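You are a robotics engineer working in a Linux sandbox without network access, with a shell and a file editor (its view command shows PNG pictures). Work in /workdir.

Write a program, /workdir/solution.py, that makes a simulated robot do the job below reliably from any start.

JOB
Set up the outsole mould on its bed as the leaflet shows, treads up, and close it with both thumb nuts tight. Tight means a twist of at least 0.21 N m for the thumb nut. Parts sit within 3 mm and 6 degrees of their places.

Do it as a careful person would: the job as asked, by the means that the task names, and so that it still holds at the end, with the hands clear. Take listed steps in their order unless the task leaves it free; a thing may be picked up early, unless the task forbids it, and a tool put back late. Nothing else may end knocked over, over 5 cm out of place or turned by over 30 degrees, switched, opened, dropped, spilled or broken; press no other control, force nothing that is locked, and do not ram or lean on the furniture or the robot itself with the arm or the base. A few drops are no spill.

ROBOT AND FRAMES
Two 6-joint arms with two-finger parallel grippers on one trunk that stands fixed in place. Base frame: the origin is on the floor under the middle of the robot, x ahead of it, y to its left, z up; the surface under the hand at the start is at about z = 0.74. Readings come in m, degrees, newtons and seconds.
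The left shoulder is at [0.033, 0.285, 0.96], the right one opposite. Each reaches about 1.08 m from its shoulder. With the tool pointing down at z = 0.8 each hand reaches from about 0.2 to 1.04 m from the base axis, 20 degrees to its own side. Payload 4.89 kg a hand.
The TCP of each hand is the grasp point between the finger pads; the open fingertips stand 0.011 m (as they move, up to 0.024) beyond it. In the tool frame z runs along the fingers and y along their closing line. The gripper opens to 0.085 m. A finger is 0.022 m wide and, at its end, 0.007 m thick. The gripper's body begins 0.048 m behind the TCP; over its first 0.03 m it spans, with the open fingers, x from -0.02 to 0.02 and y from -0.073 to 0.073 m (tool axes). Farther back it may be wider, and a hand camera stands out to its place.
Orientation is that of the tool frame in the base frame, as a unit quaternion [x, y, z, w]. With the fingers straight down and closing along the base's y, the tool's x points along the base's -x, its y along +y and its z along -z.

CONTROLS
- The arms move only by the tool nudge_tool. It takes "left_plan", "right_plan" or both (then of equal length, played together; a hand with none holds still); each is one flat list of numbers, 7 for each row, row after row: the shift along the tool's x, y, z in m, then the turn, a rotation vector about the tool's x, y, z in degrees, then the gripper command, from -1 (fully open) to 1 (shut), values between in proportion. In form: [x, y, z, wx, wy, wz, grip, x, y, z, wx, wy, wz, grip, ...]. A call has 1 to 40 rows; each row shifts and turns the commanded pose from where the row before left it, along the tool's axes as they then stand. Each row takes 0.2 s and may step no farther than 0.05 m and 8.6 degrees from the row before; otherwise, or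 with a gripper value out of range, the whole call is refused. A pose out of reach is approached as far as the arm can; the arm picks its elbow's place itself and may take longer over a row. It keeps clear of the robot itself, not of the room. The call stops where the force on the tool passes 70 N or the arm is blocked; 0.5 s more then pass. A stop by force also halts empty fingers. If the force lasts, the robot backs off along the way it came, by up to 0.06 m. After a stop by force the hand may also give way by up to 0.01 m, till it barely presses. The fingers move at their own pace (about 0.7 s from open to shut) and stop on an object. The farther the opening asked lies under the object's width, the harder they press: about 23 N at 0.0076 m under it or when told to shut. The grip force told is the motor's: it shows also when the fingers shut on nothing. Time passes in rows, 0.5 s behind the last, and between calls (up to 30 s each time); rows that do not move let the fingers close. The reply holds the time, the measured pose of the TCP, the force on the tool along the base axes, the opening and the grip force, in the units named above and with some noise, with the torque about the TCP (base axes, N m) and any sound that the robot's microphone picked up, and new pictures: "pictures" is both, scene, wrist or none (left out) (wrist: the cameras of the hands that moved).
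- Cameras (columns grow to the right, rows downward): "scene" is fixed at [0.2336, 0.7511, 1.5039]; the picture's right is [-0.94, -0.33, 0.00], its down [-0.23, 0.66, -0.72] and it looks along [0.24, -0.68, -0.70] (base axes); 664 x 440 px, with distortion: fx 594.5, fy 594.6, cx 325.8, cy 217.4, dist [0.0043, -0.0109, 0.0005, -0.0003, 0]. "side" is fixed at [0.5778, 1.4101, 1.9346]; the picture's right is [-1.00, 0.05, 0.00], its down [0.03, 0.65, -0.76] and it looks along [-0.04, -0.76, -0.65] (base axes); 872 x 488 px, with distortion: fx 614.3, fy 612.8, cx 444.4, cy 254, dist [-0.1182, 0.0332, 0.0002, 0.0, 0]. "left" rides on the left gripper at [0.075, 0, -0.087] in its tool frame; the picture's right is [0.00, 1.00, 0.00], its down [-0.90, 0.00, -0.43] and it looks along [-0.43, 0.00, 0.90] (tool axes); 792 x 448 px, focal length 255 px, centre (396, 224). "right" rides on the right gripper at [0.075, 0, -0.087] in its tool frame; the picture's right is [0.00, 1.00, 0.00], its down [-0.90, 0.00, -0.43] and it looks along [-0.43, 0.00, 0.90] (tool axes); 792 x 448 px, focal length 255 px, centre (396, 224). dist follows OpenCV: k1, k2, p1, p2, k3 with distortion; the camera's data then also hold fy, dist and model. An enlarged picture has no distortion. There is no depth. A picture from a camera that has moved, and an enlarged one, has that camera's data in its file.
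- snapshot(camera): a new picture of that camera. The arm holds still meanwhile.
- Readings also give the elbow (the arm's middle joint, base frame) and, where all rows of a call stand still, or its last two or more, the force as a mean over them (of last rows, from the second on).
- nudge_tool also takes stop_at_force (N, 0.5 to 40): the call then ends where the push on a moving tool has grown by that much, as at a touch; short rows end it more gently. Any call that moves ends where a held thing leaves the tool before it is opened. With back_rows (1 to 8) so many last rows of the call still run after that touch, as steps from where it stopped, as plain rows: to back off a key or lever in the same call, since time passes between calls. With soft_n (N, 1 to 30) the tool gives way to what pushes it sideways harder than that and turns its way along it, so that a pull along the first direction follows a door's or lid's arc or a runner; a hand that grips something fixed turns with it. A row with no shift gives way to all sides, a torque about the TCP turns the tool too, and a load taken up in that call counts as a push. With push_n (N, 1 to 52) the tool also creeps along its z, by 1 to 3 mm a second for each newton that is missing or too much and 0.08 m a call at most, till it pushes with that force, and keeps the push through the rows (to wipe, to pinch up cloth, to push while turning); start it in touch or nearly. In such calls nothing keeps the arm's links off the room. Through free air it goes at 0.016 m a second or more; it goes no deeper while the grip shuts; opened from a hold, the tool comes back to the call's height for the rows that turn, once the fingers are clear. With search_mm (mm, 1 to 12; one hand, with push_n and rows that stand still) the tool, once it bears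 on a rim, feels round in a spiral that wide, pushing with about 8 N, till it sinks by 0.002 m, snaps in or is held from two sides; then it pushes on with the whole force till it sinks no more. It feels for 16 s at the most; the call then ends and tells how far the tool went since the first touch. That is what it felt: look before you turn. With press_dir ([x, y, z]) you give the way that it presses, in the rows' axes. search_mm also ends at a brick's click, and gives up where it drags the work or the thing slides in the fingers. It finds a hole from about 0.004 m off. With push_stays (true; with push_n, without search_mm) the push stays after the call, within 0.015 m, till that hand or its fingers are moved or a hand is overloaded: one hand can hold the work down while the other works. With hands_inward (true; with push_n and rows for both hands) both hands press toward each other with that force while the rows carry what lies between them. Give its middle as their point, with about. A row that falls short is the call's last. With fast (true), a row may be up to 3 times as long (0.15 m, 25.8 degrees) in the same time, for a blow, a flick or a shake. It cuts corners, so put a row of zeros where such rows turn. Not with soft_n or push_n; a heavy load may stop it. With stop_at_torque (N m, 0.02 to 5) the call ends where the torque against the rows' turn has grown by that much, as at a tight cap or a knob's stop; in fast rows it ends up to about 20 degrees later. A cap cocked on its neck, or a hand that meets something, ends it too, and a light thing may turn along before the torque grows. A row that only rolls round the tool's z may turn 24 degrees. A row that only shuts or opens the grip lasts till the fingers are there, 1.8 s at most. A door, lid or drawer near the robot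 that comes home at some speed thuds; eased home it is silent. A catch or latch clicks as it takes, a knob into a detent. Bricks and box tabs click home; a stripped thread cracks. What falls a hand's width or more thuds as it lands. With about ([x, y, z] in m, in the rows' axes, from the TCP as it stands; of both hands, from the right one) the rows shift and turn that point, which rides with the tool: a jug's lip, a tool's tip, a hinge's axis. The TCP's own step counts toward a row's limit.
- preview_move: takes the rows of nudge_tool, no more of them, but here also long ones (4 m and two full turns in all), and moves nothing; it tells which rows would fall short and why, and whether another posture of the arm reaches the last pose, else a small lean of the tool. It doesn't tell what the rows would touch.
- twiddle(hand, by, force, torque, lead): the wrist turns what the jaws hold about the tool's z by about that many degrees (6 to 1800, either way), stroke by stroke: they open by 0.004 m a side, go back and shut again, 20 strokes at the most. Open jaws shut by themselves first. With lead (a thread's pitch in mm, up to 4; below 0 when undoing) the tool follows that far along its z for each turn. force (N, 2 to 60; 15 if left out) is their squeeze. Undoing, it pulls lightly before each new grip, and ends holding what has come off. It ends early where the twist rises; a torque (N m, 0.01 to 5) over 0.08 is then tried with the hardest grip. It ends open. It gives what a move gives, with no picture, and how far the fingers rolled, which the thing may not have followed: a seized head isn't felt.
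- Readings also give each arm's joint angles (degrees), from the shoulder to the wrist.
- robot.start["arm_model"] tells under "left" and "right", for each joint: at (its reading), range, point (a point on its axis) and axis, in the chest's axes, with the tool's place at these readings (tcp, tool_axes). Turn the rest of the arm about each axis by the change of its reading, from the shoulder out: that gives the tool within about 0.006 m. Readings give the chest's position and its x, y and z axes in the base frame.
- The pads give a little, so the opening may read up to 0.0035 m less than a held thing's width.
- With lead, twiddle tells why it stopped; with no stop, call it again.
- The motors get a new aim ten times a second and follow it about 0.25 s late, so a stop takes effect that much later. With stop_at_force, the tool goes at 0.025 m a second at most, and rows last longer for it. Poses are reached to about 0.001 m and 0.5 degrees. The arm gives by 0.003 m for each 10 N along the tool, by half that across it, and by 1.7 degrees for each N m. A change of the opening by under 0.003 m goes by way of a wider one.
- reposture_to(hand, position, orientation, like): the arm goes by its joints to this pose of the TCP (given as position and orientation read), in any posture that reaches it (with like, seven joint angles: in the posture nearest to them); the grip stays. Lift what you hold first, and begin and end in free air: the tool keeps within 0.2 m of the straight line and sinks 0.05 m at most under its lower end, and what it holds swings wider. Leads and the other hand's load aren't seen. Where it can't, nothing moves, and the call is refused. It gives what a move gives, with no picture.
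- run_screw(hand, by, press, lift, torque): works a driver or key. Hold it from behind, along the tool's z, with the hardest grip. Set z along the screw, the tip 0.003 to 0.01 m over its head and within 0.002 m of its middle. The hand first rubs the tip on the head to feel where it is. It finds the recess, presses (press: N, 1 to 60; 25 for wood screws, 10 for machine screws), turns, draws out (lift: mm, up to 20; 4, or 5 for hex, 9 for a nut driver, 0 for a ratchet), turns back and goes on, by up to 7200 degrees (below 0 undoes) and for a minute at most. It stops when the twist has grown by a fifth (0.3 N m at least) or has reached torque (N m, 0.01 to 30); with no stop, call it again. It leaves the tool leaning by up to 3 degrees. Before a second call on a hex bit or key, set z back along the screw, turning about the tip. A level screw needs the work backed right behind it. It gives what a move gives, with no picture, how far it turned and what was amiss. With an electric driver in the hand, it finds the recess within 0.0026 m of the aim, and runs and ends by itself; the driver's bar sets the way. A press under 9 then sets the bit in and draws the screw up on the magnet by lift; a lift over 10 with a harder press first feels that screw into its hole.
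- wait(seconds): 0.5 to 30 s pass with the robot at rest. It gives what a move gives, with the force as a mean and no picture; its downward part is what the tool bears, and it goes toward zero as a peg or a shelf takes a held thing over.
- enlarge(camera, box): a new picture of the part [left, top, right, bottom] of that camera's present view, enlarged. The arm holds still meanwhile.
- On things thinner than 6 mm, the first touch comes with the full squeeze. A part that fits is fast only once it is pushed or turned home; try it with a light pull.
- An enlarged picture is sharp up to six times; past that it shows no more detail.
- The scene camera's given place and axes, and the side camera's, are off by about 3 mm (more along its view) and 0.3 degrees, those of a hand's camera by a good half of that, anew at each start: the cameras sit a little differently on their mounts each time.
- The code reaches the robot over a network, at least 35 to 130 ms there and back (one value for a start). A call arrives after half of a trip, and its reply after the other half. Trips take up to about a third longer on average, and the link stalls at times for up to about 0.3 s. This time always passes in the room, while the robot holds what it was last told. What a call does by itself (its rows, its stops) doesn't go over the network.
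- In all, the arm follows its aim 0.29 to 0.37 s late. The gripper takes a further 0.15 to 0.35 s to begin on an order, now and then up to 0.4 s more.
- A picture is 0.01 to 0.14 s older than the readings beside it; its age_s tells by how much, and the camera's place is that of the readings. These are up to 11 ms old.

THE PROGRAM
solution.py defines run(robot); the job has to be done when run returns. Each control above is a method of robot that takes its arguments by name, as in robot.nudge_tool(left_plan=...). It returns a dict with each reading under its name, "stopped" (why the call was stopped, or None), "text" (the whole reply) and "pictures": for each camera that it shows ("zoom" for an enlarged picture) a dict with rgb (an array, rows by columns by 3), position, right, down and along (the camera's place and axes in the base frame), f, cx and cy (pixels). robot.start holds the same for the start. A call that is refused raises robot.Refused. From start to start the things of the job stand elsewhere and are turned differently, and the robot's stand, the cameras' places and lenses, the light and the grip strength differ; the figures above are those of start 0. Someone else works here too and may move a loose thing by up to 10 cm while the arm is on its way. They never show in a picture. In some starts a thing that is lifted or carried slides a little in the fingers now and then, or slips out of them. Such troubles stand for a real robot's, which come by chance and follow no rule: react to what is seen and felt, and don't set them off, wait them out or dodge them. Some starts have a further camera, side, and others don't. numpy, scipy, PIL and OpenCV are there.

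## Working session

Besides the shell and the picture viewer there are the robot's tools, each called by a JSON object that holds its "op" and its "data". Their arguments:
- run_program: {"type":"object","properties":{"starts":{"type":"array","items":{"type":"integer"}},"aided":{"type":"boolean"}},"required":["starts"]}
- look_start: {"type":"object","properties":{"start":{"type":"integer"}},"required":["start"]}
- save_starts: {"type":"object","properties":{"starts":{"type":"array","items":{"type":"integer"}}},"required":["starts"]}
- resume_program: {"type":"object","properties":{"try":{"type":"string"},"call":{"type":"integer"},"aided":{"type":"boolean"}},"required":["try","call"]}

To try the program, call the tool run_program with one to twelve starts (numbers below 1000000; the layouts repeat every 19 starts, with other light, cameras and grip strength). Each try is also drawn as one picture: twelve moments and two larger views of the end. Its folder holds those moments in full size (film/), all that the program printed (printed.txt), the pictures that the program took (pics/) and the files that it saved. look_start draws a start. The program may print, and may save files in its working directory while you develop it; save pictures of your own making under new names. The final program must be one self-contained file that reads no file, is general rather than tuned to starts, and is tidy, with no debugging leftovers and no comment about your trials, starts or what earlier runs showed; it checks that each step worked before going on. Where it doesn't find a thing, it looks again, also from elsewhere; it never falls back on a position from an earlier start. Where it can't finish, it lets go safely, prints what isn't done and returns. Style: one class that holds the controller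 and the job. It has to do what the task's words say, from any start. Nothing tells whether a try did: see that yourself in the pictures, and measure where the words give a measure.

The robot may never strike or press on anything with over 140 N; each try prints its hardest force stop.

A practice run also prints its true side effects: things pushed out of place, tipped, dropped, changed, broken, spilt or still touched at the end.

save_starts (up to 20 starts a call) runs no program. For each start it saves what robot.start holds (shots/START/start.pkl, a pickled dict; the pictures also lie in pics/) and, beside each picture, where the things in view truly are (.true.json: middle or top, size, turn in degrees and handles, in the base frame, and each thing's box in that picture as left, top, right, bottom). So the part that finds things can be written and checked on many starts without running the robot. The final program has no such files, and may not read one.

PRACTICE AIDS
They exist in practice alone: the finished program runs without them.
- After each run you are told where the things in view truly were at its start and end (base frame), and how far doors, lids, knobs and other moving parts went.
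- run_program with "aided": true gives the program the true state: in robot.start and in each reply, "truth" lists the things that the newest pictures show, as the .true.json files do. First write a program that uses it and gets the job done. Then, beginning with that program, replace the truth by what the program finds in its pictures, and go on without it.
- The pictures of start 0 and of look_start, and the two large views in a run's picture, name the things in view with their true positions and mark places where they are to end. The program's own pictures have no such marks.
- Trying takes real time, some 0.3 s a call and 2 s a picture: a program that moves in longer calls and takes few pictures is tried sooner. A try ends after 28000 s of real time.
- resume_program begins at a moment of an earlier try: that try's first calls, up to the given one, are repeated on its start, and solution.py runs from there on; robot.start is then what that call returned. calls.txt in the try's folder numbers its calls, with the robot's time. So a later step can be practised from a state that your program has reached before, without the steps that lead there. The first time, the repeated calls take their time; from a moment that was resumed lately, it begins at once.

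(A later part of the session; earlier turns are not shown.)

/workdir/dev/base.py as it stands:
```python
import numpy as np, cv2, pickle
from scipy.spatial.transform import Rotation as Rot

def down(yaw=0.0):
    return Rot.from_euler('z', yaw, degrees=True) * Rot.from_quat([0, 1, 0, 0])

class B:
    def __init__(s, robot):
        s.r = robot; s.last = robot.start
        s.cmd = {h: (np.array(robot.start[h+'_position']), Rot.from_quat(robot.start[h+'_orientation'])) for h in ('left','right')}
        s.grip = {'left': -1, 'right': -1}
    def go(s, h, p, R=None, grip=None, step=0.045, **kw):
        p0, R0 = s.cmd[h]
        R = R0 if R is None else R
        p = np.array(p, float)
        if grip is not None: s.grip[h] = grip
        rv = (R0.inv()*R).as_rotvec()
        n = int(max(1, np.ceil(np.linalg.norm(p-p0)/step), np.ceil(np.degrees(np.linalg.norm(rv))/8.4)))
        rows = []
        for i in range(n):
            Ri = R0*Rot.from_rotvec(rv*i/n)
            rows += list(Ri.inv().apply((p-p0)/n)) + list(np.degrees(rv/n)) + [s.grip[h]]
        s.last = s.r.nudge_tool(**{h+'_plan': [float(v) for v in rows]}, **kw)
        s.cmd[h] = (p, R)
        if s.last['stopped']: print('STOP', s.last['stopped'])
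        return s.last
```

View /workdir/runs/004_start0/film.png

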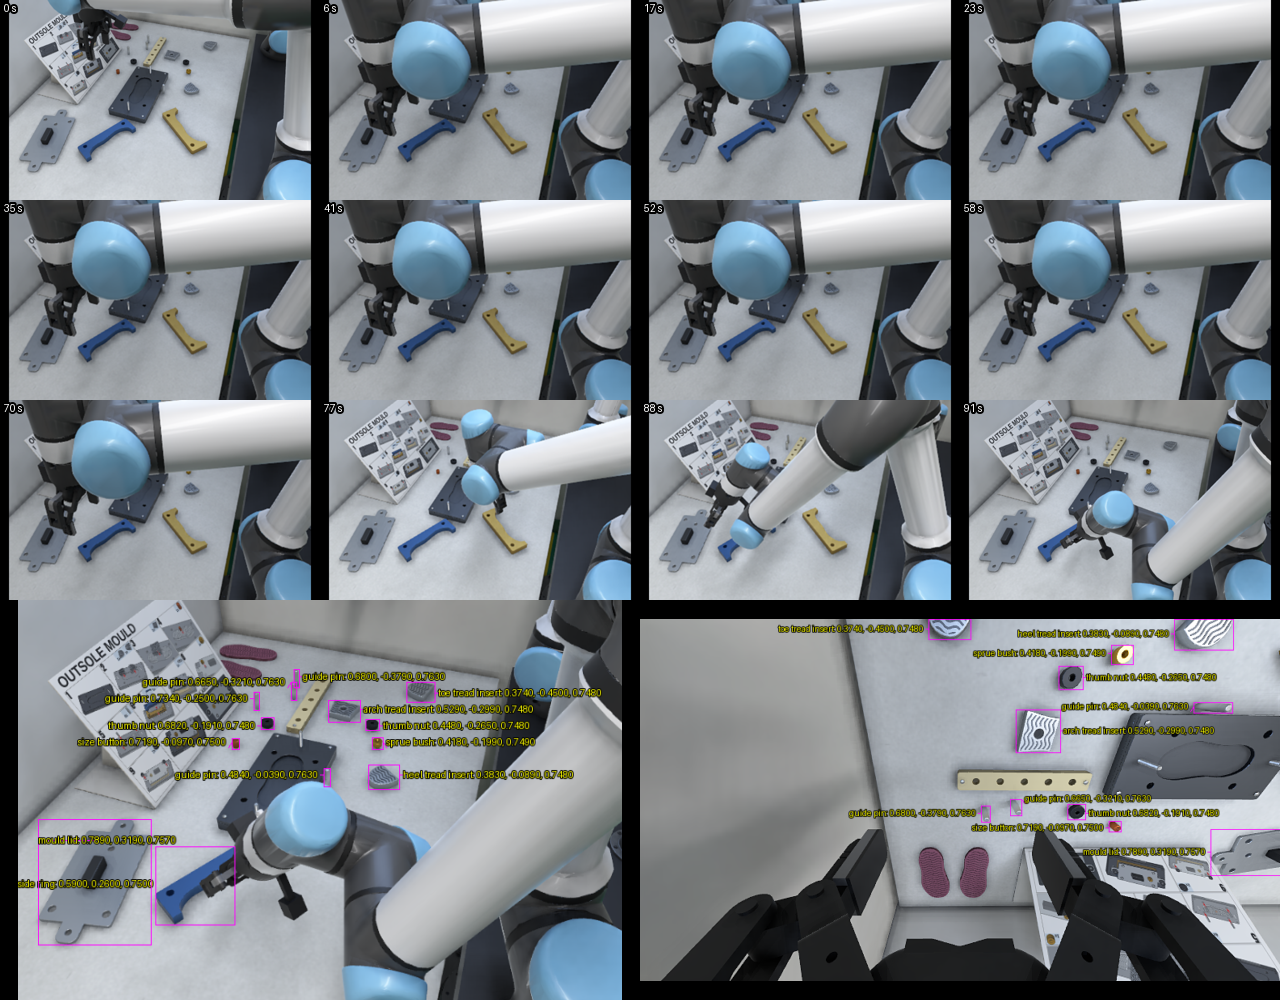

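View /tmp/a.png

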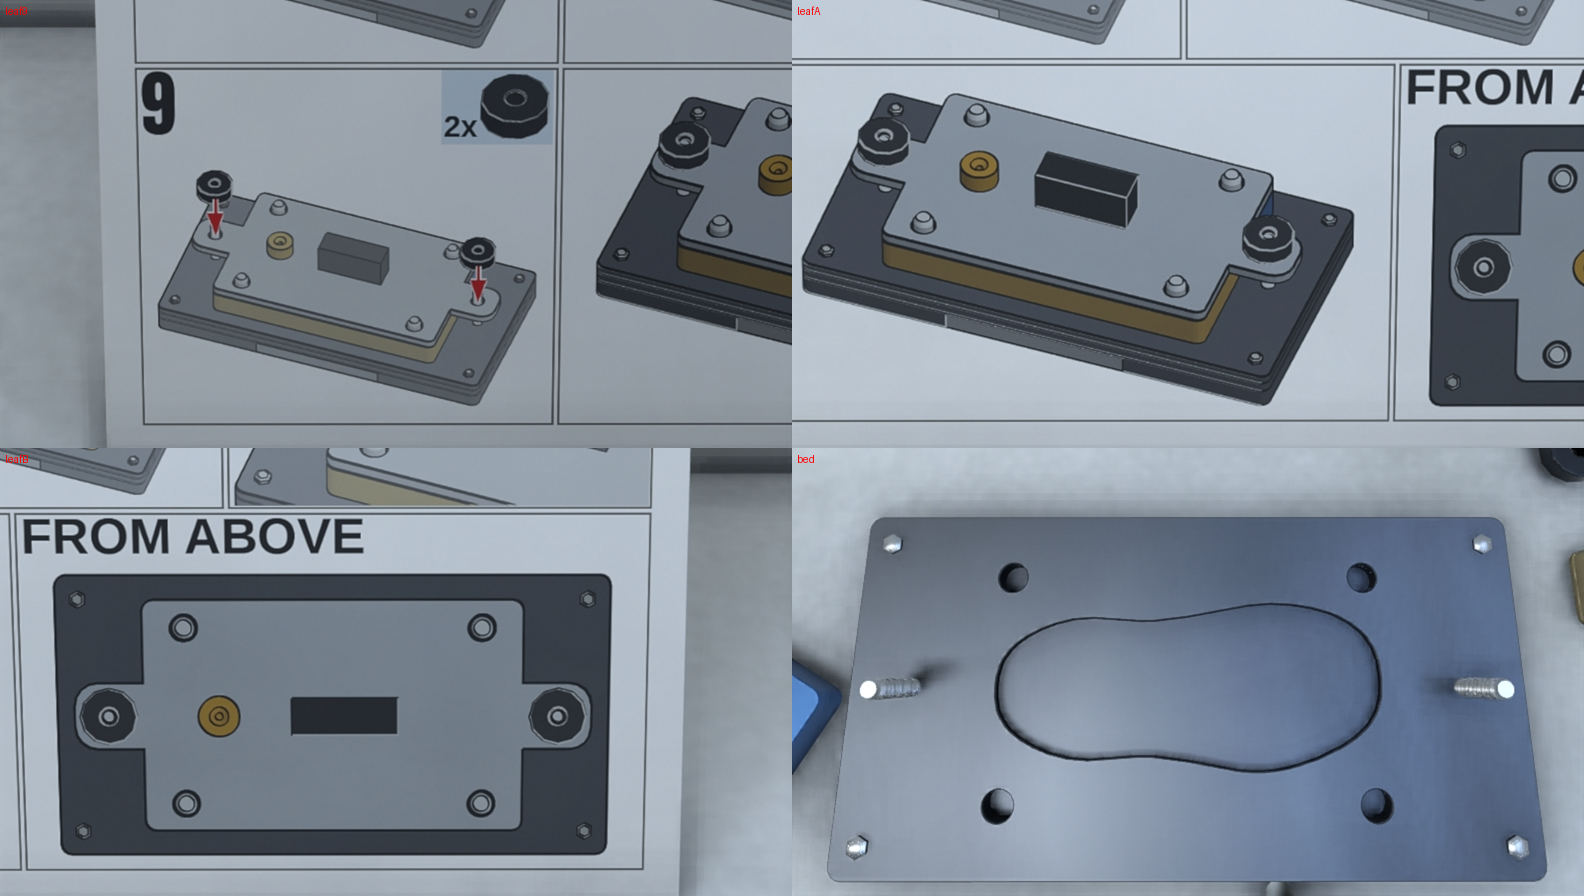

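View /tmp/b.png

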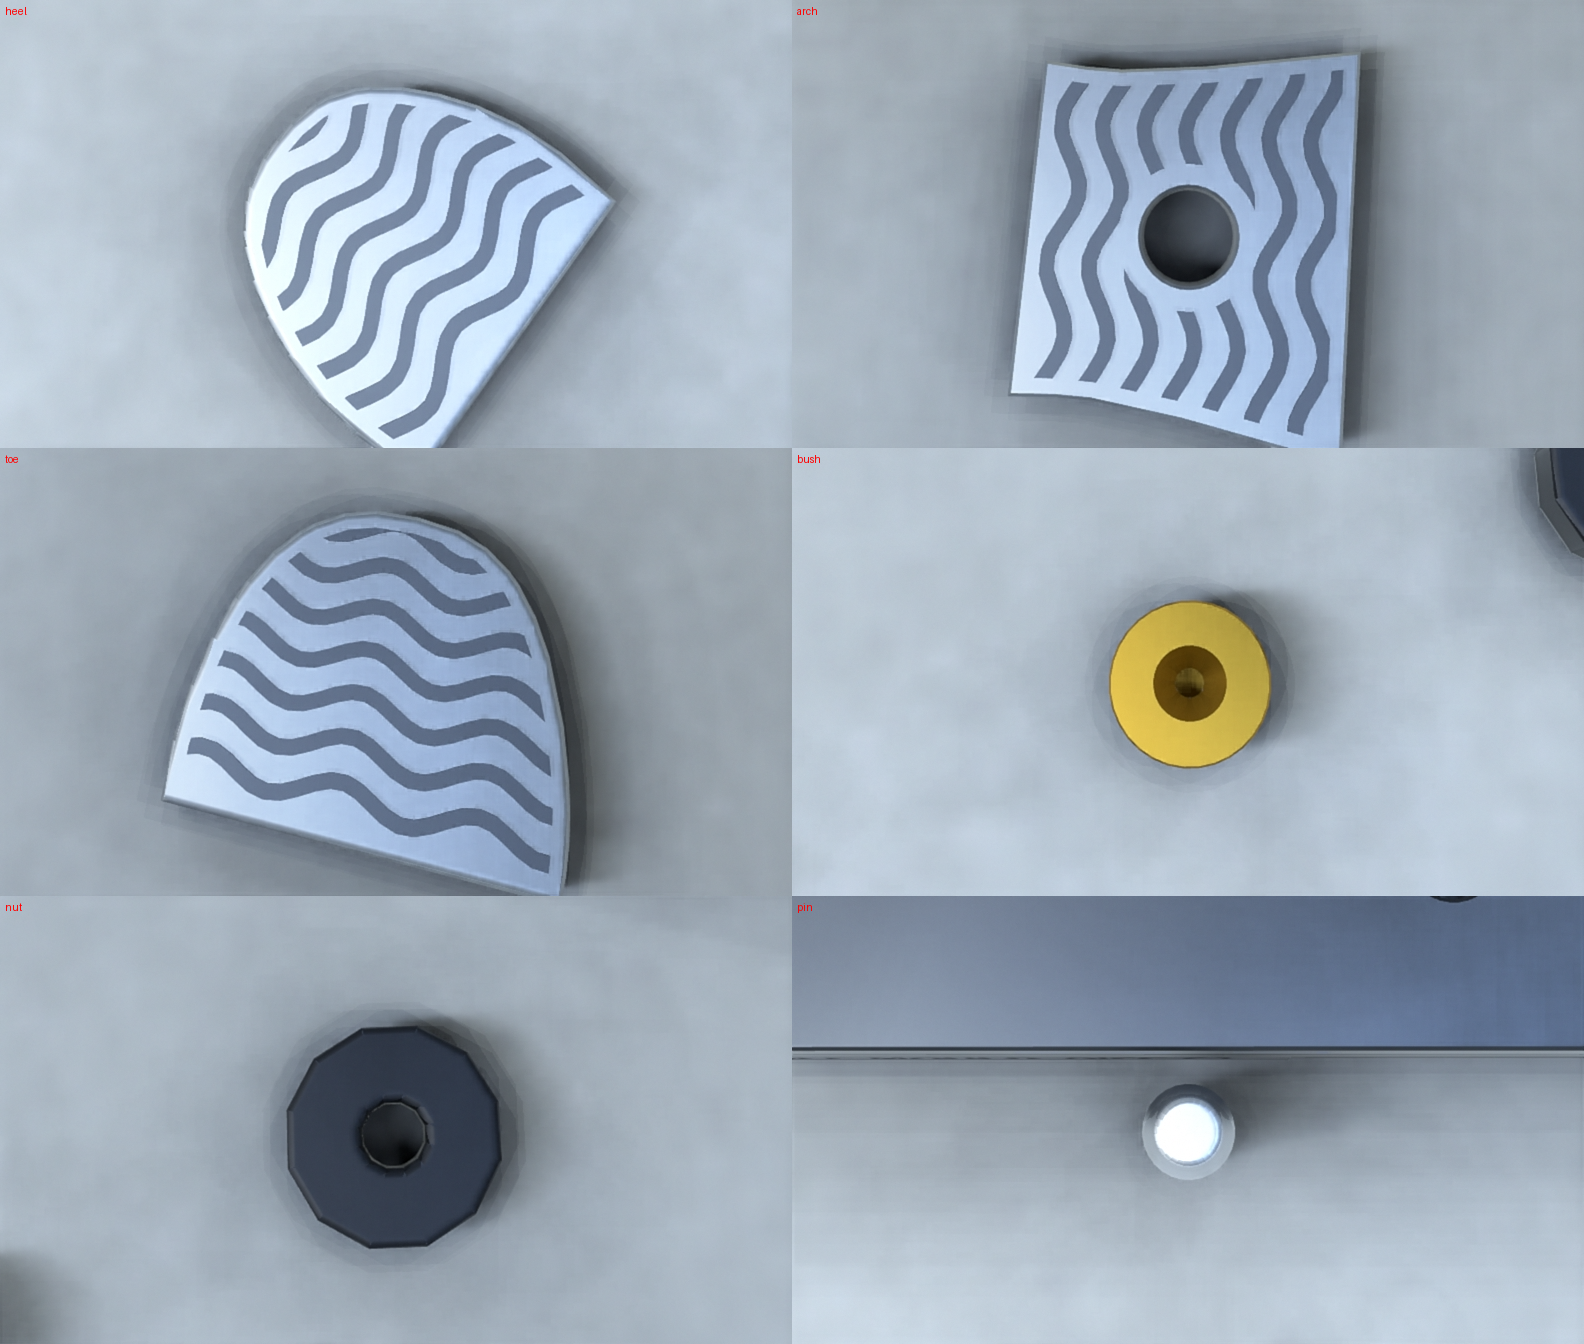

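View /tmp/c.png

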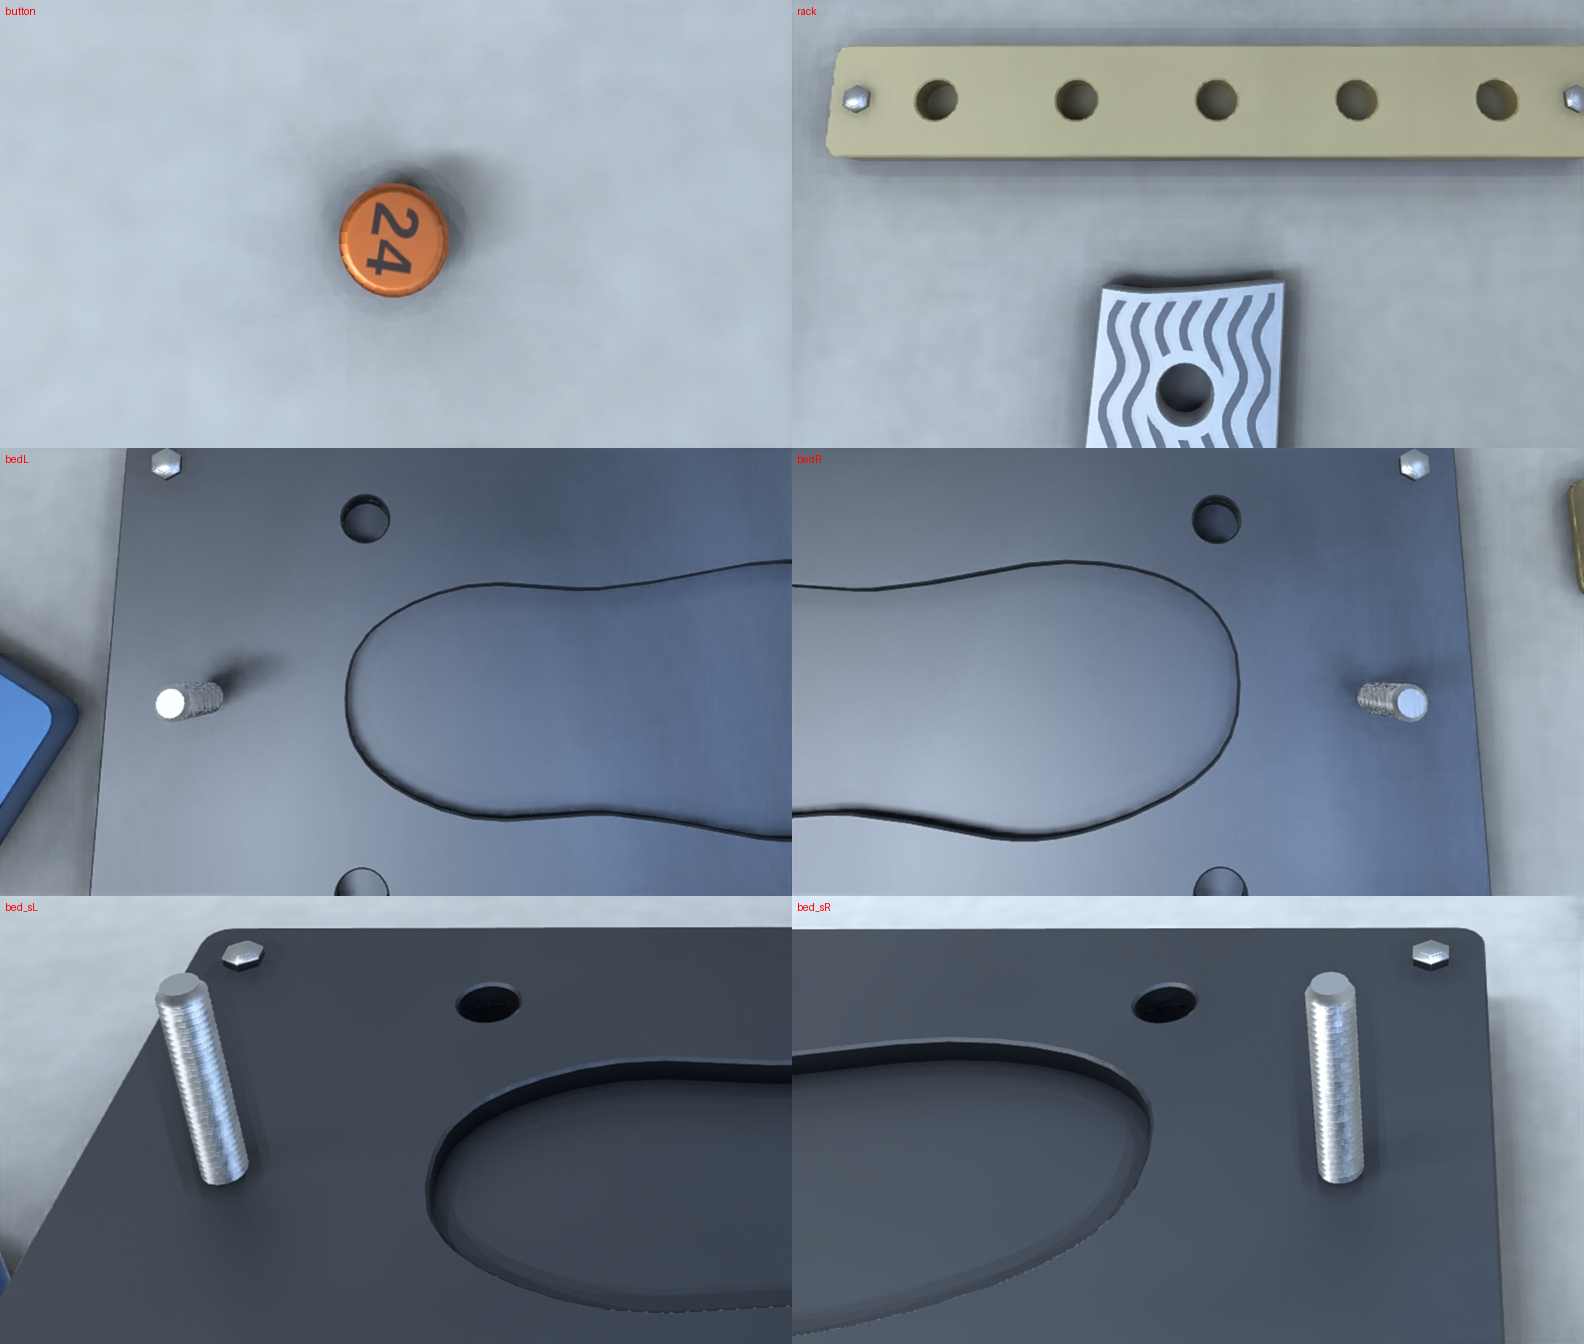

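View /tmp/d.png

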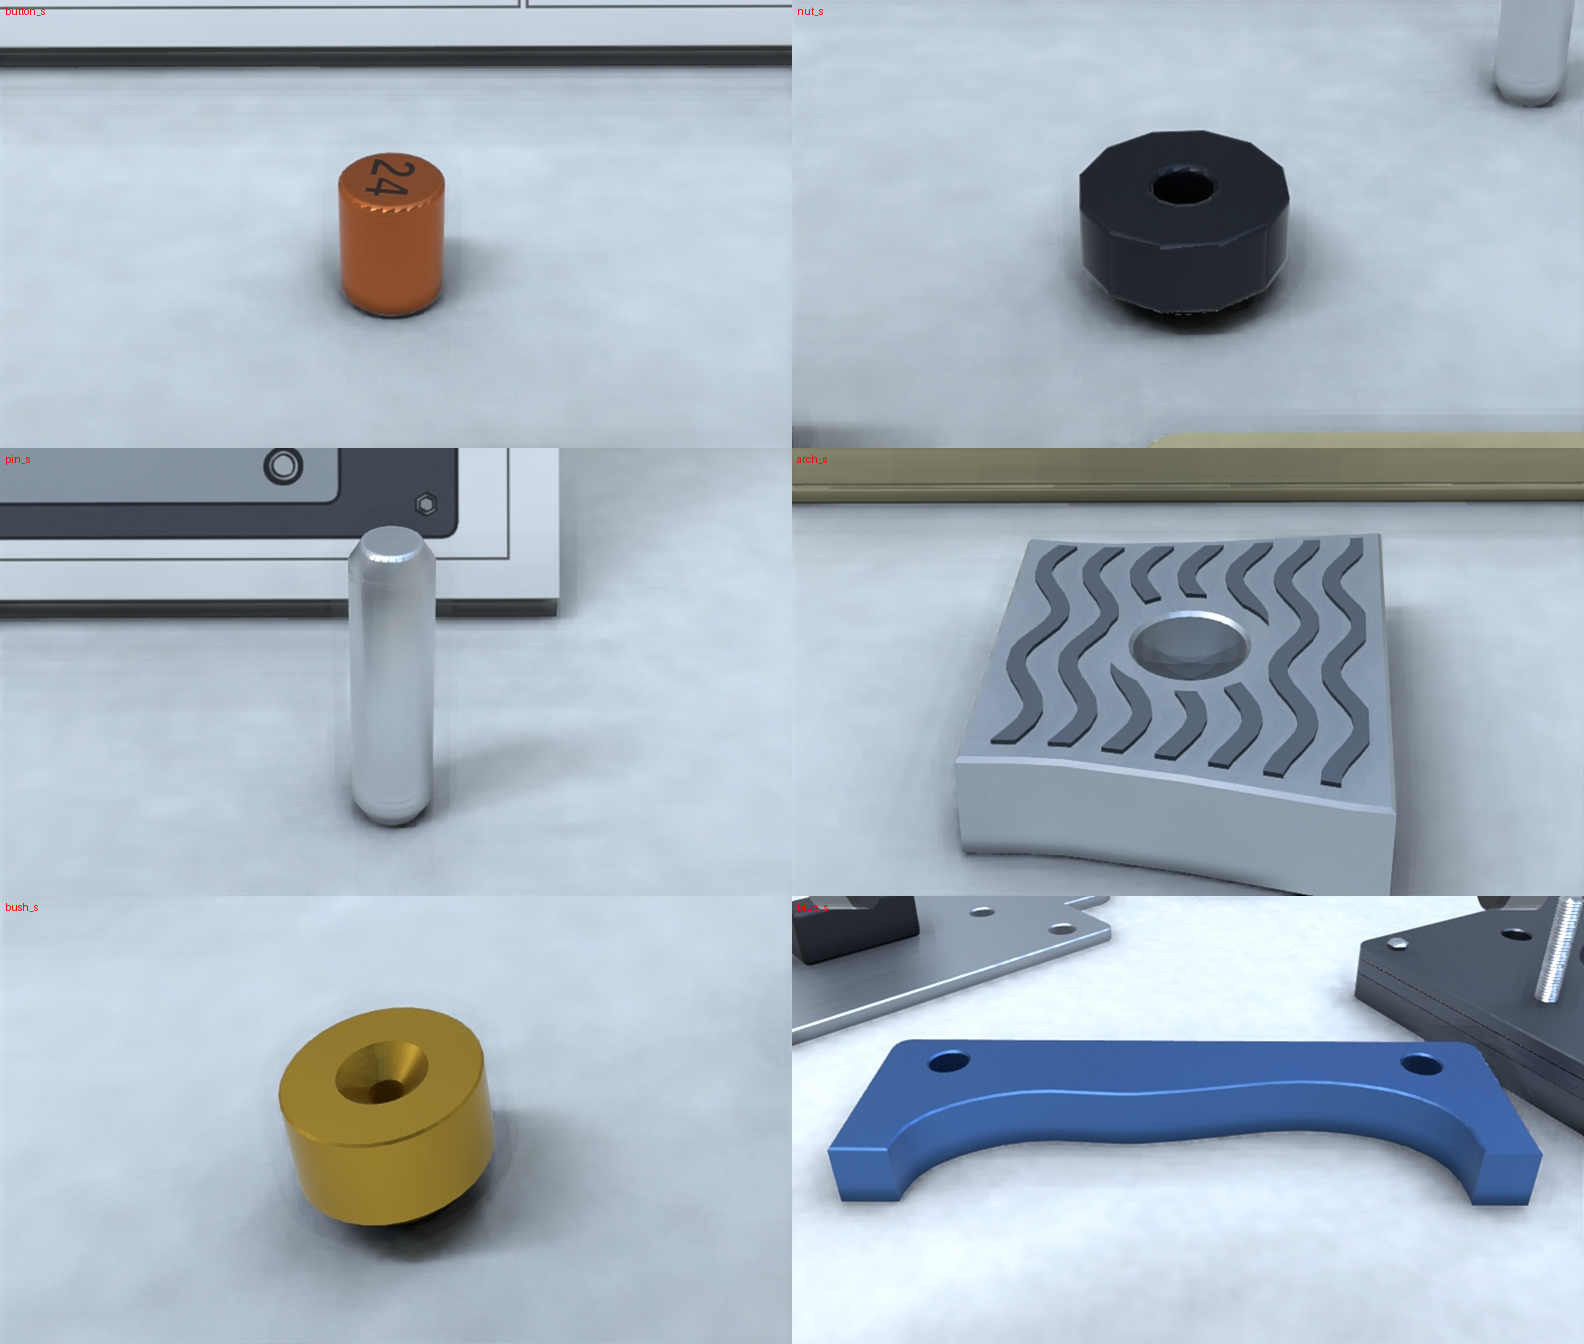

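View /tmp/e.png

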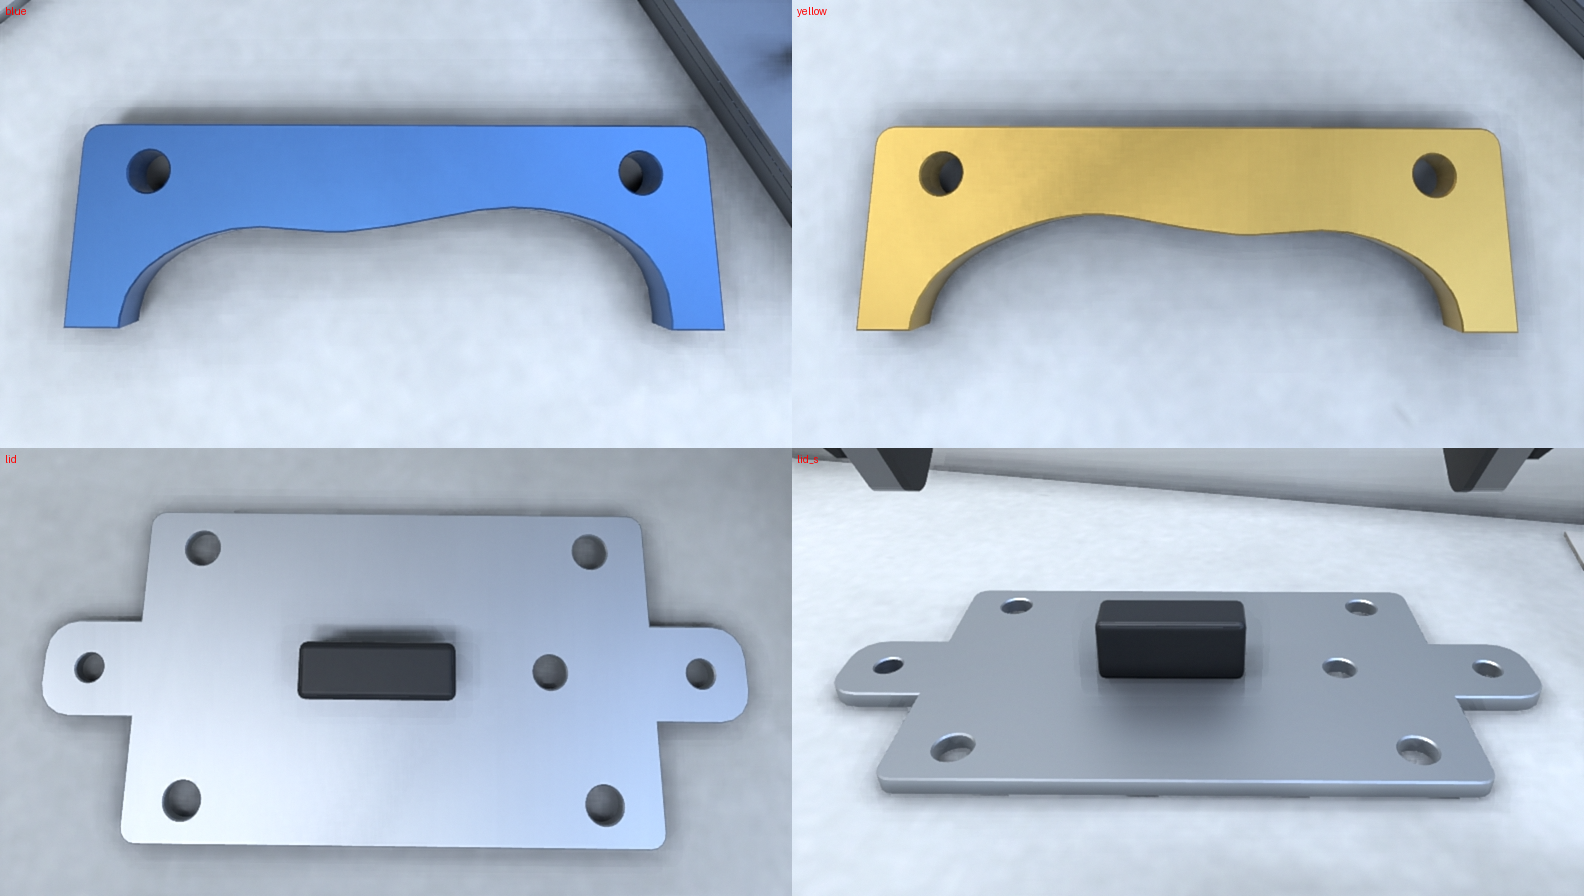

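```bash
cd /workdir; python3 -c "
import pickle,numpy as np,cv2
from scipy.spatial.transform import Rotation as Rot
np.set_printoptions(precision=2,suppress=True,linewidth=200)
ref={}
for i in range(19):
    s=pickle.load(open(f'shots/{i}/start.pkl','rb'))
    out=[]
    for h in ('left','right'):
        p=s['pictures'][h]; m=s['arm_model'][h]
        Rt=np.array(m['tool_axes']).T; C=np.array(s['chest axes']).T; Rt=C@Rt
        d=Rt.T@(p['position']-np.array(s[h+'_position']))
        Rc=Rt.T@np.array([p['right'],p['down'],p['along']]).T
        if h not in ref: ref[h]=Rc
        g=cv2.cvtColor(p['rgb'],cv2.COLOR_RGB2GRAY).astype(float)
        # finger edges
        row=g[290:300,295:315].mean(0); e1=295+np.argmax(np.diff(row))
        row=g[290:300,478:498].mean(0); e2=478+np.argmin(np.diff(row))
        col=g[385:410,380:410].mean(1); e3=385+np.argmin(np.diff(col))
        out.append(f'{d*1000} {np.degrees(Rot.from_matrix(ref[h].T@Rc).as_rotvec())} {e1} {e2} {e3}')
    print(i,' | '.join(out))
print(ref)
"
python3 -c "
from PIL import Image
ims=[Image.open(f'/workdir/shots/{i}/pics/000_side.png') for i in (1,7,16,17)]
M=Image.new('RGB',(872*2,488*2))
for k,im in enumerate(ims): M.paste(im,((k%2)*872,(k//2)*488))
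M.save('/tmp/a.png')"
```

```text
0 [ 74.29  -0.35 -88.11] [0. 0. 0.] 305 488 386 | [ 75.19   0.04 -87.51] [ 0. -0. -0.] 304 485 403
1 [ 74.72  -0.52 -88.08] [ 0.13 -0.15 -0.07] 303 484 402 | [ 75.4   0.1 -87.4] [ 0.13 -0.16 -0.05] 307 488 408
2 [ 75.3   -0.65 -87.8 ] [ 0.08 -0.05  0.03] 307 484 401 | [ 74.76   0.01 -87.33] [ 0.1  -0.08  0.07] 306 482 400
3 [ 74.4    0.59 -88.  ] [ 0.04 -0.12 -0.02] 308 482 394 | [ 74.9   -0.11 -87.4 ] [ 0.03 -0.14 -0.01] 305 483 399
4 [ 75.61   0.49 -87.89] [ 0.02 -0.17 -0.1 ] 309 484 396 | [ 74.7  -0.1 -87.7] [ 0.02 -0.19 -0.06] 310 485 395
5 [ 75.67   0.05 -87.72] [ 0.   -0.09  0.03] 307 482 393 | [ 74.99  -0.04 -87.11] [ 0.01 -0.12  0.04] 311 484 395
6 [ 75.7    0.35 -88.2 ] [-0.04 -0.08  0.03] 309 485 400 | [ 75.     0.25 -87.3 ] [-0.02 -0.08  0.05] 307 479 400
7 [ 75.88   0.57 -88.12] [ 0.07 -0.18 -0.07] 305 482 389 | [ 74.9  -0.1 -87.3] [ 0.07 -0.2  -0.07] 303 481 398
8 [ 74.29   0.03 -87.91] [-0.04 -0.06  0.02] 310 482 396 | [ 75.27   0.09 -87.43] [-0.02 -0.09  0.03] 307 482 401
9 [ 74.58  -0.47 -87.91] [ 0.01 -0.04 -0.06] 305 481 392 | [ 75.19   0.15 -87.59] [ 0.01 -0.07 -0.02] 308 482 391
10 [ 75.8    0.09 -87.9 ] [ 0.03 -0.2   0.05] 305 484 402 | [ 75.31   0.   -87.59] [ 0.03 -0.24  0.08] 303 478 387
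11 [ 74.32   0.15 -88.29] [ 0.01  0.02 -0.12] 307 484 402 | [ 75.37  -0.1  -87.52] [ 0.02 -0.01 -0.09] 305 483 406
12 [ 74.69  -0.46 -87.91] [-0.04 -0.07  0.02] 309 484 397 | [ 75.51  -0.04 -87.39] [-0.04 -0.09  0.06] 304 483 401
13 [ 74.07   0.05 -88.32] [ 0.05 -0.02  0.  ] 305 480 389 | [ 75.42  -0.33 -87.47] [ 0.04 -0.04  0.03] 306 480 400
14 [ 74.52  -0.78 -88.18] [ 0.06 -0.05 -0.01] 307 483 397 | [ 75.04   0.22 -87.35] [ 0.06 -0.06  0.01] 309 478 387
15 [ 75.6    0.59 -87.9 ] [ 0.03 -0.06 -0.1 ] 307 478 392 | [ 75.01  -0.3  -87.49] [ 0.03 -0.06 -0.1 ] 308 482 390
16 [ 74.41  -0.55 -88.09] [ 0.01 -0.17  0.01] 300 478 401 | [ 75.15  -0.06 -87.65] [-0.01 -0.17  0.04] 303 482 401
17 [ 76.    -0.01 -88.  ] [ 0.05 -0.04  0.03] 309 487 393 | [ 74.9   0.2 -87.4] [ 0.06 -0.08  0.05] 305 483 403
18 [ 74.91   0.93 -88.39] [-0.06 -0.03 -0.01] 304 483 401 | [ 75.25  -0.27 -87.75] [-0.06 -0.05  0.01] 305 479 397
{'left': array([[ 0.  , -0.9 , -0.43],
       [ 1.  , -0.  ,  0.  ],
       [-0.  , -0.43,  0.9 ]]), 'right': array([[ 0.  , -0.9 , -0.43],
       [ 1.  , -0.  ,  0.  ],
       [-0.  , -0.43,  0.9 ]])}
```

View /tmp/a.png

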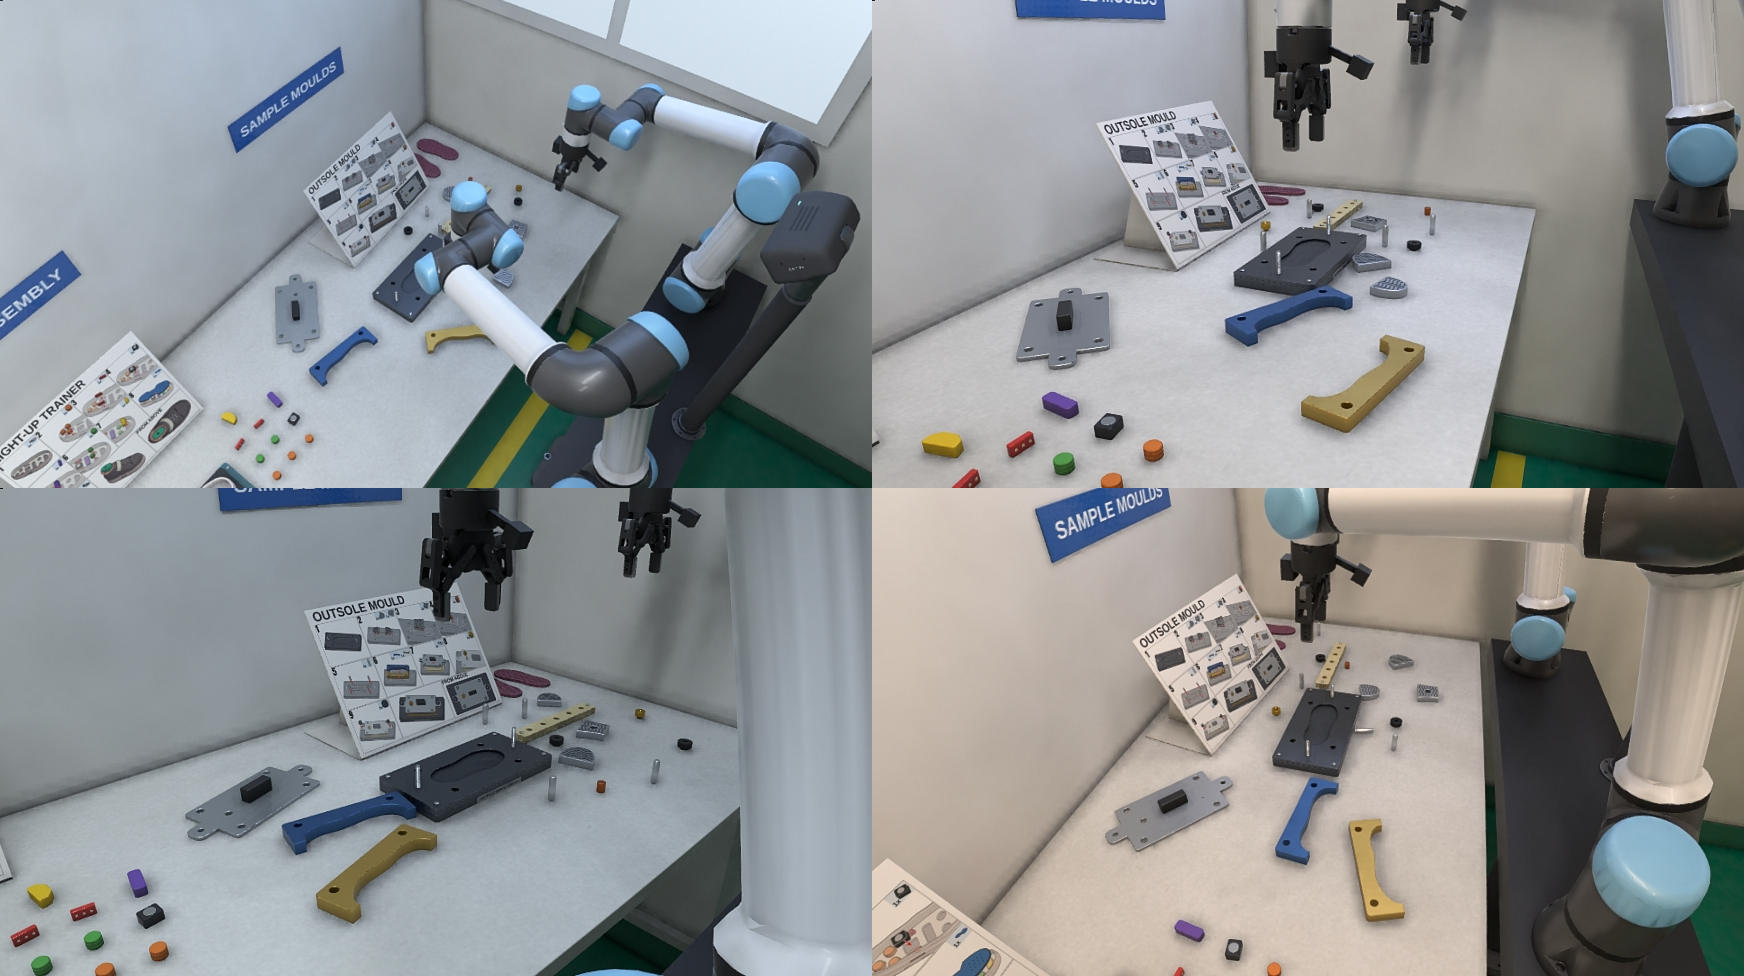

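```bash
cd /workdir; cat dev/base.py > solution.py; cat >> solution.py <<'EOF'

def proj(p, P):
    d = np.array(P)-p['position']
    z = d@p['along']
    return np.array([p['cx']+p['f']*(d@p['right'])/z, p['cy']+p['f']*(d@p['down'])/z])

CAM = np.array([0.075,0,-0.087])
LOG = []
def zoom(b,h,p,P,size,name,rd):
    u,v = proj(p,P)
    dist=(np.array(P)-p['position'])@p['along']
    w = max(66, p['f']*size/dist/2)
    z = b.r.enlarge(camera=h, box=[int(u-w),int(v-w*448/792),int(u+w),int(v+w*448/792)])
    LOG.append((name, h, z['pictures']['zoom'], p, {k:v for k,v in rd.items() if k!='pictures'}))

def look(b, h, P, dist, tilt, size, name, yaw=0, elev=None, targets=None):
    R = Rot.from_euler('z', yaw, degrees=True)*Rot.from_euler('y', 25.5-tilt, degrees=True) * down()
    e = np.radians(tilt if elev is None else elev)
    d = Rot.from_euler('z', yaw, degrees=True).apply([np.sin(e),0,-np.cos(e)])
    c = np.array(P)-d*dist
    b.go(h, c-R.apply(CAM), R)
    r = b.r.nudge_tool(**{h+'_plan':[0,0,0,0,0,0,-1]*4}, pictures='wrist')
    p = r['pictures'][h]
    for T in (targets or [P]): zoom(b,h,p,T,size,name,r)

def run(robot):
    b = B(robot)
    b.go('left', [0.5, 0.45, 1.1])
    T=[[0.577,-0.08,0.765],[0.577,0.08,0.765]]
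    C=[0.577,0,0.765]
    for h,yaws in (('right',(0,-60,-120,-30,60,120,180,90)),('left',(0,60,120,30,-60,-120,-180,-90))):
        for k,yaw in enumerate(yaws):
            tilt=[25.5,5,25.5,45][k%4]
            look(b,h,C,0.27,tilt,0.24 if abs(np.sin(np.radians(yaw)))<0.6 else 0.3,'bed',yaw=yaw,elev=tilt-15,targets=T)
        if h=='right':
            b.go(h,[0.55,-0.2,0.95],down())
            for name,P,yaw in (('heel',[0.383,-0.089,0.756],-38),('arch',[0.529,-0.299,0.756],-5),('toe',[0.374,-0.45,0.756],76),('toe',[0.374,-0.45,0.756],0)):
                look(b,h,P,0.2,5,0.15,name,yaw=yaw,elev=0)
            b.go(h,[0.55,-0.3,0.95],down())
    for name,P,yaw,sz in (('blue',[0.59,0.26,0.76],-30,0.23),('yellow',[0.352,0.132,0.76],49,0.23),('lid',[0.789,0.319,0.747],13,0.3)):
        b.go('left',b.cmd['left'][0],down(0))
        look(b,'left',P,0.25,5,sz,name,yaw=yaw,elev=0)
    # gripper shape, seen by the other hand
    b.go('left',[0.55,0.22,1.0],down(0))
    b.go('right',[0.55,-0.2,1.0],down(90))
    Rr=Rot.from_euler('z', 90, degrees=True)*Rot.from_euler('y', 25.5-100, degrees=True) * down()
    b.go('right',[0.55,0.0,1.0],Rr)
    for yaw,g in ((0,-1),(90,-1),(90,0),(90,1),(0,1)):
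        b.go('left',[0.55,0.22,1.0],down(yaw),grip=g)
        r = robot.nudge_tool(left_plan=[0,0,0,0,0,0,g]*6,right_plan=[0,0,0,0,0,0,-1]*6, pictures='wrist')
        zoom(b,'right',r['pictures']['right'],[0.55,0.22,1.06],0.36,'hand',r)
    b.go('right',[0.55,-0.3,0.95],down(0))
    for g in (-1,-0.5,0,0.5,1):
        b.go('left',[0.45,0.36,0.775],down(0),grip=g)
        robot.nudge_tool(left_plan=[0,0,0,0,0,0,g]*5)
        r=robot.nudge_tool(left_plan=[0,0,0.001,0,0,0,g]*30,stop_at_force=3)
        print(g,r['left_width'],r['left_position'],r['left_contact_force'],r['stopped'],r['time_s'])
        r=robot.wait(seconds=0.5)
        print('   ',r['left_position'],r['left_contact_force'])
        b.cmd['left']=(np.array(r['left_position']),b.cmd['left'][1])
    print(r['text'])
    pickle.dump(LOG,open('close.pkl','wb'))
EOF
```

```text
(no output)
```

{"op": "run_program", "data": {"starts": [0]}}

```text
start 0: the program crashed; ended at 15 s after 13 calls; force stops 0; side effects: none; picture: runs/005_start0/film.png
truly, at the start (base frame, m): heel tread insert middle [0.383, -0.089, 0.748], turned -128.0 degrees; arch tread insert middle [0.529, -0.299, 0.748], turned -95.0 degrees; toe tread insert middle [0.374, -0.45, 0.748], turned -14.0 degrees; size button middle [0.719, -0.097, 0.75], turned 171.0 degrees; guide pin middle [0.484, -0.039, 0.763], turned 42.0 degrees; guide pin middle [0.665, -0.321, 0.763], turned 28.0 degrees; guide pin middle [0.68, -0.379, 0.763], turned 44.0 degrees; guide pin middle [0.734, -0.25, 0.763], turned -146.0 degrees; side ring middle [0.352, 0.132, 0.75], turned 139.0 degrees; side ring middle [0.59, 0.26, 0.75], turned -120.0 degrees; mould lid middle [0.789, 0.319, 0.757], turned 103.0 degrees; sprue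 bush middle [0.418, -0.199, 0.749], turned 7.0 degrees; thumb nut middle [0.682, -0.191, 0.748], turned -12.0 degrees; thumb nut middle [0.448, -0.265, 0.748], turned 47.0 degrees; trial outsole middle [0.866, -0.389, 0.744], turned -4.0 degrees; leaflet middle [0.879, -0.07, 0.873], turned -90.0 degrees
truly, at the end (base frame, m): heel tread insert middle [0.383, -0.089, 0.748], turned -128.0 degrees; arch tread insert middle [0.529, -0.299, 0.748], turned -95.0 degrees; toe tread insert middle [0.374, -0.45, 0.748], turned -14.0 degrees; size button middle [0.719, -0.097, 0.75], turned 171.0 degrees; guide pin middle [0.484, -0.039, 0.763], turned 42.0 degrees; guide pin middle [0.665, -0.321, 0.763], turned 28.0 degrees; guide pin middle [0.68, -0.379, 0.763], turned 44.0 degrees; guide pin middle [0.734, -0.25, 0.763], turned -146.0 degrees; side ring middle [0.352, 0.132, 0.75], turned 139.0 degrees; side ring middle [0.59, 0.26, 0.75], turned -120.0 degrees; mould lid middle [0.789, 0.319, 0.757], turned 103.0 degrees; sprue bush middle [0.418, -0.199, 0.749], turned 7.0 degrees; thumb nut middle [0.682, -0.191, 0.748], turned -12.0 degrees; thumb nut middle [0.448, -0.265, 0.748], turned 47.0 degrees; leaflet middle [0.879, -0.07, 0.873], turned -90.0 degrees; heel pod middle [0.495, 0.58, 0.747], turned -90.0 degrees
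Traceback (most recent call last):
  File "solution.py", line 60, in run
    look(b,h,C,0.27,tilt,0.24 if abs(np.sin(np.radians(yaw)))<0.6 else 0.3,'bed',yaw=yaw,elev=tilt-15,targets=T)
    ~~~~^^^^^^^^^^^^^^^^^^^^^^^^^^^^^^^^^^^^^^^^^^^^^^^^^^^^^^^^^^^^^^^^^^^^^^^^^^^^^^^^^^^^^^^^^^^^^^^^^^^^^^^^
  File "solution.py", line 50, in look
    for T in (targets or [P]): zoom(b,h,p,T,size,name,r)
                               ~~~~^^^^^^^^^^^^^^^^^^^^^
  File "solution.py", line 39, in zoom
    z = b.r.enlarge(camera=h, box=[int(u-w),int(v-w*448/792),int(u+w),int(v+w*448/792)])
Refused: -15 is not a number from 0 to 448
```

```bash
cd /workdir; python3 -c "
import pickle,numpy as np,glob
from PIL import Image, ImageDraw
from scipy.spatial.transform import Rotation as Rot
np.set_printoptions(precision=2,suppress=True,linewidth=200)
L=pickle.load(open(sorted(glob.glob('runs/*/close.pkl'))[-1],'rb'))
for n,h,z,p,r in L[::2]:
    Rc=np.array([p['right'],p['down'],p['along']]).T
    Rt=Rot.from_quat(r[h+'_orientation'])
    print(n,h,1000*Rc.T@(np.array(r[h+'_position'])-p['position']), 1000*(z['position']-p['position']), (Rt.inv()*Rot.from_matrix(Rc)).as_euler('zxy',degrees=True))
H=[(z,r) for n,h,z,p,r in L if n=='hand']
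M=Image.new('RGB',(792*2,448*2))
for k,(z,r) in enumerate(H[:4]): M.paste(Image.fromarray(z['rgb']).rotate(180),((k%2)*792,(k//2)*448))
M.save('/tmp/a.png')
"
```

```text
Traceback (most recent call last):
  File "<string>", line 7, in <module>
    for n,h,z,p,r in L[::2]:
        ^^^^^^^^^
ValueError: not enough values to unpack (expected 5, got 4)
```

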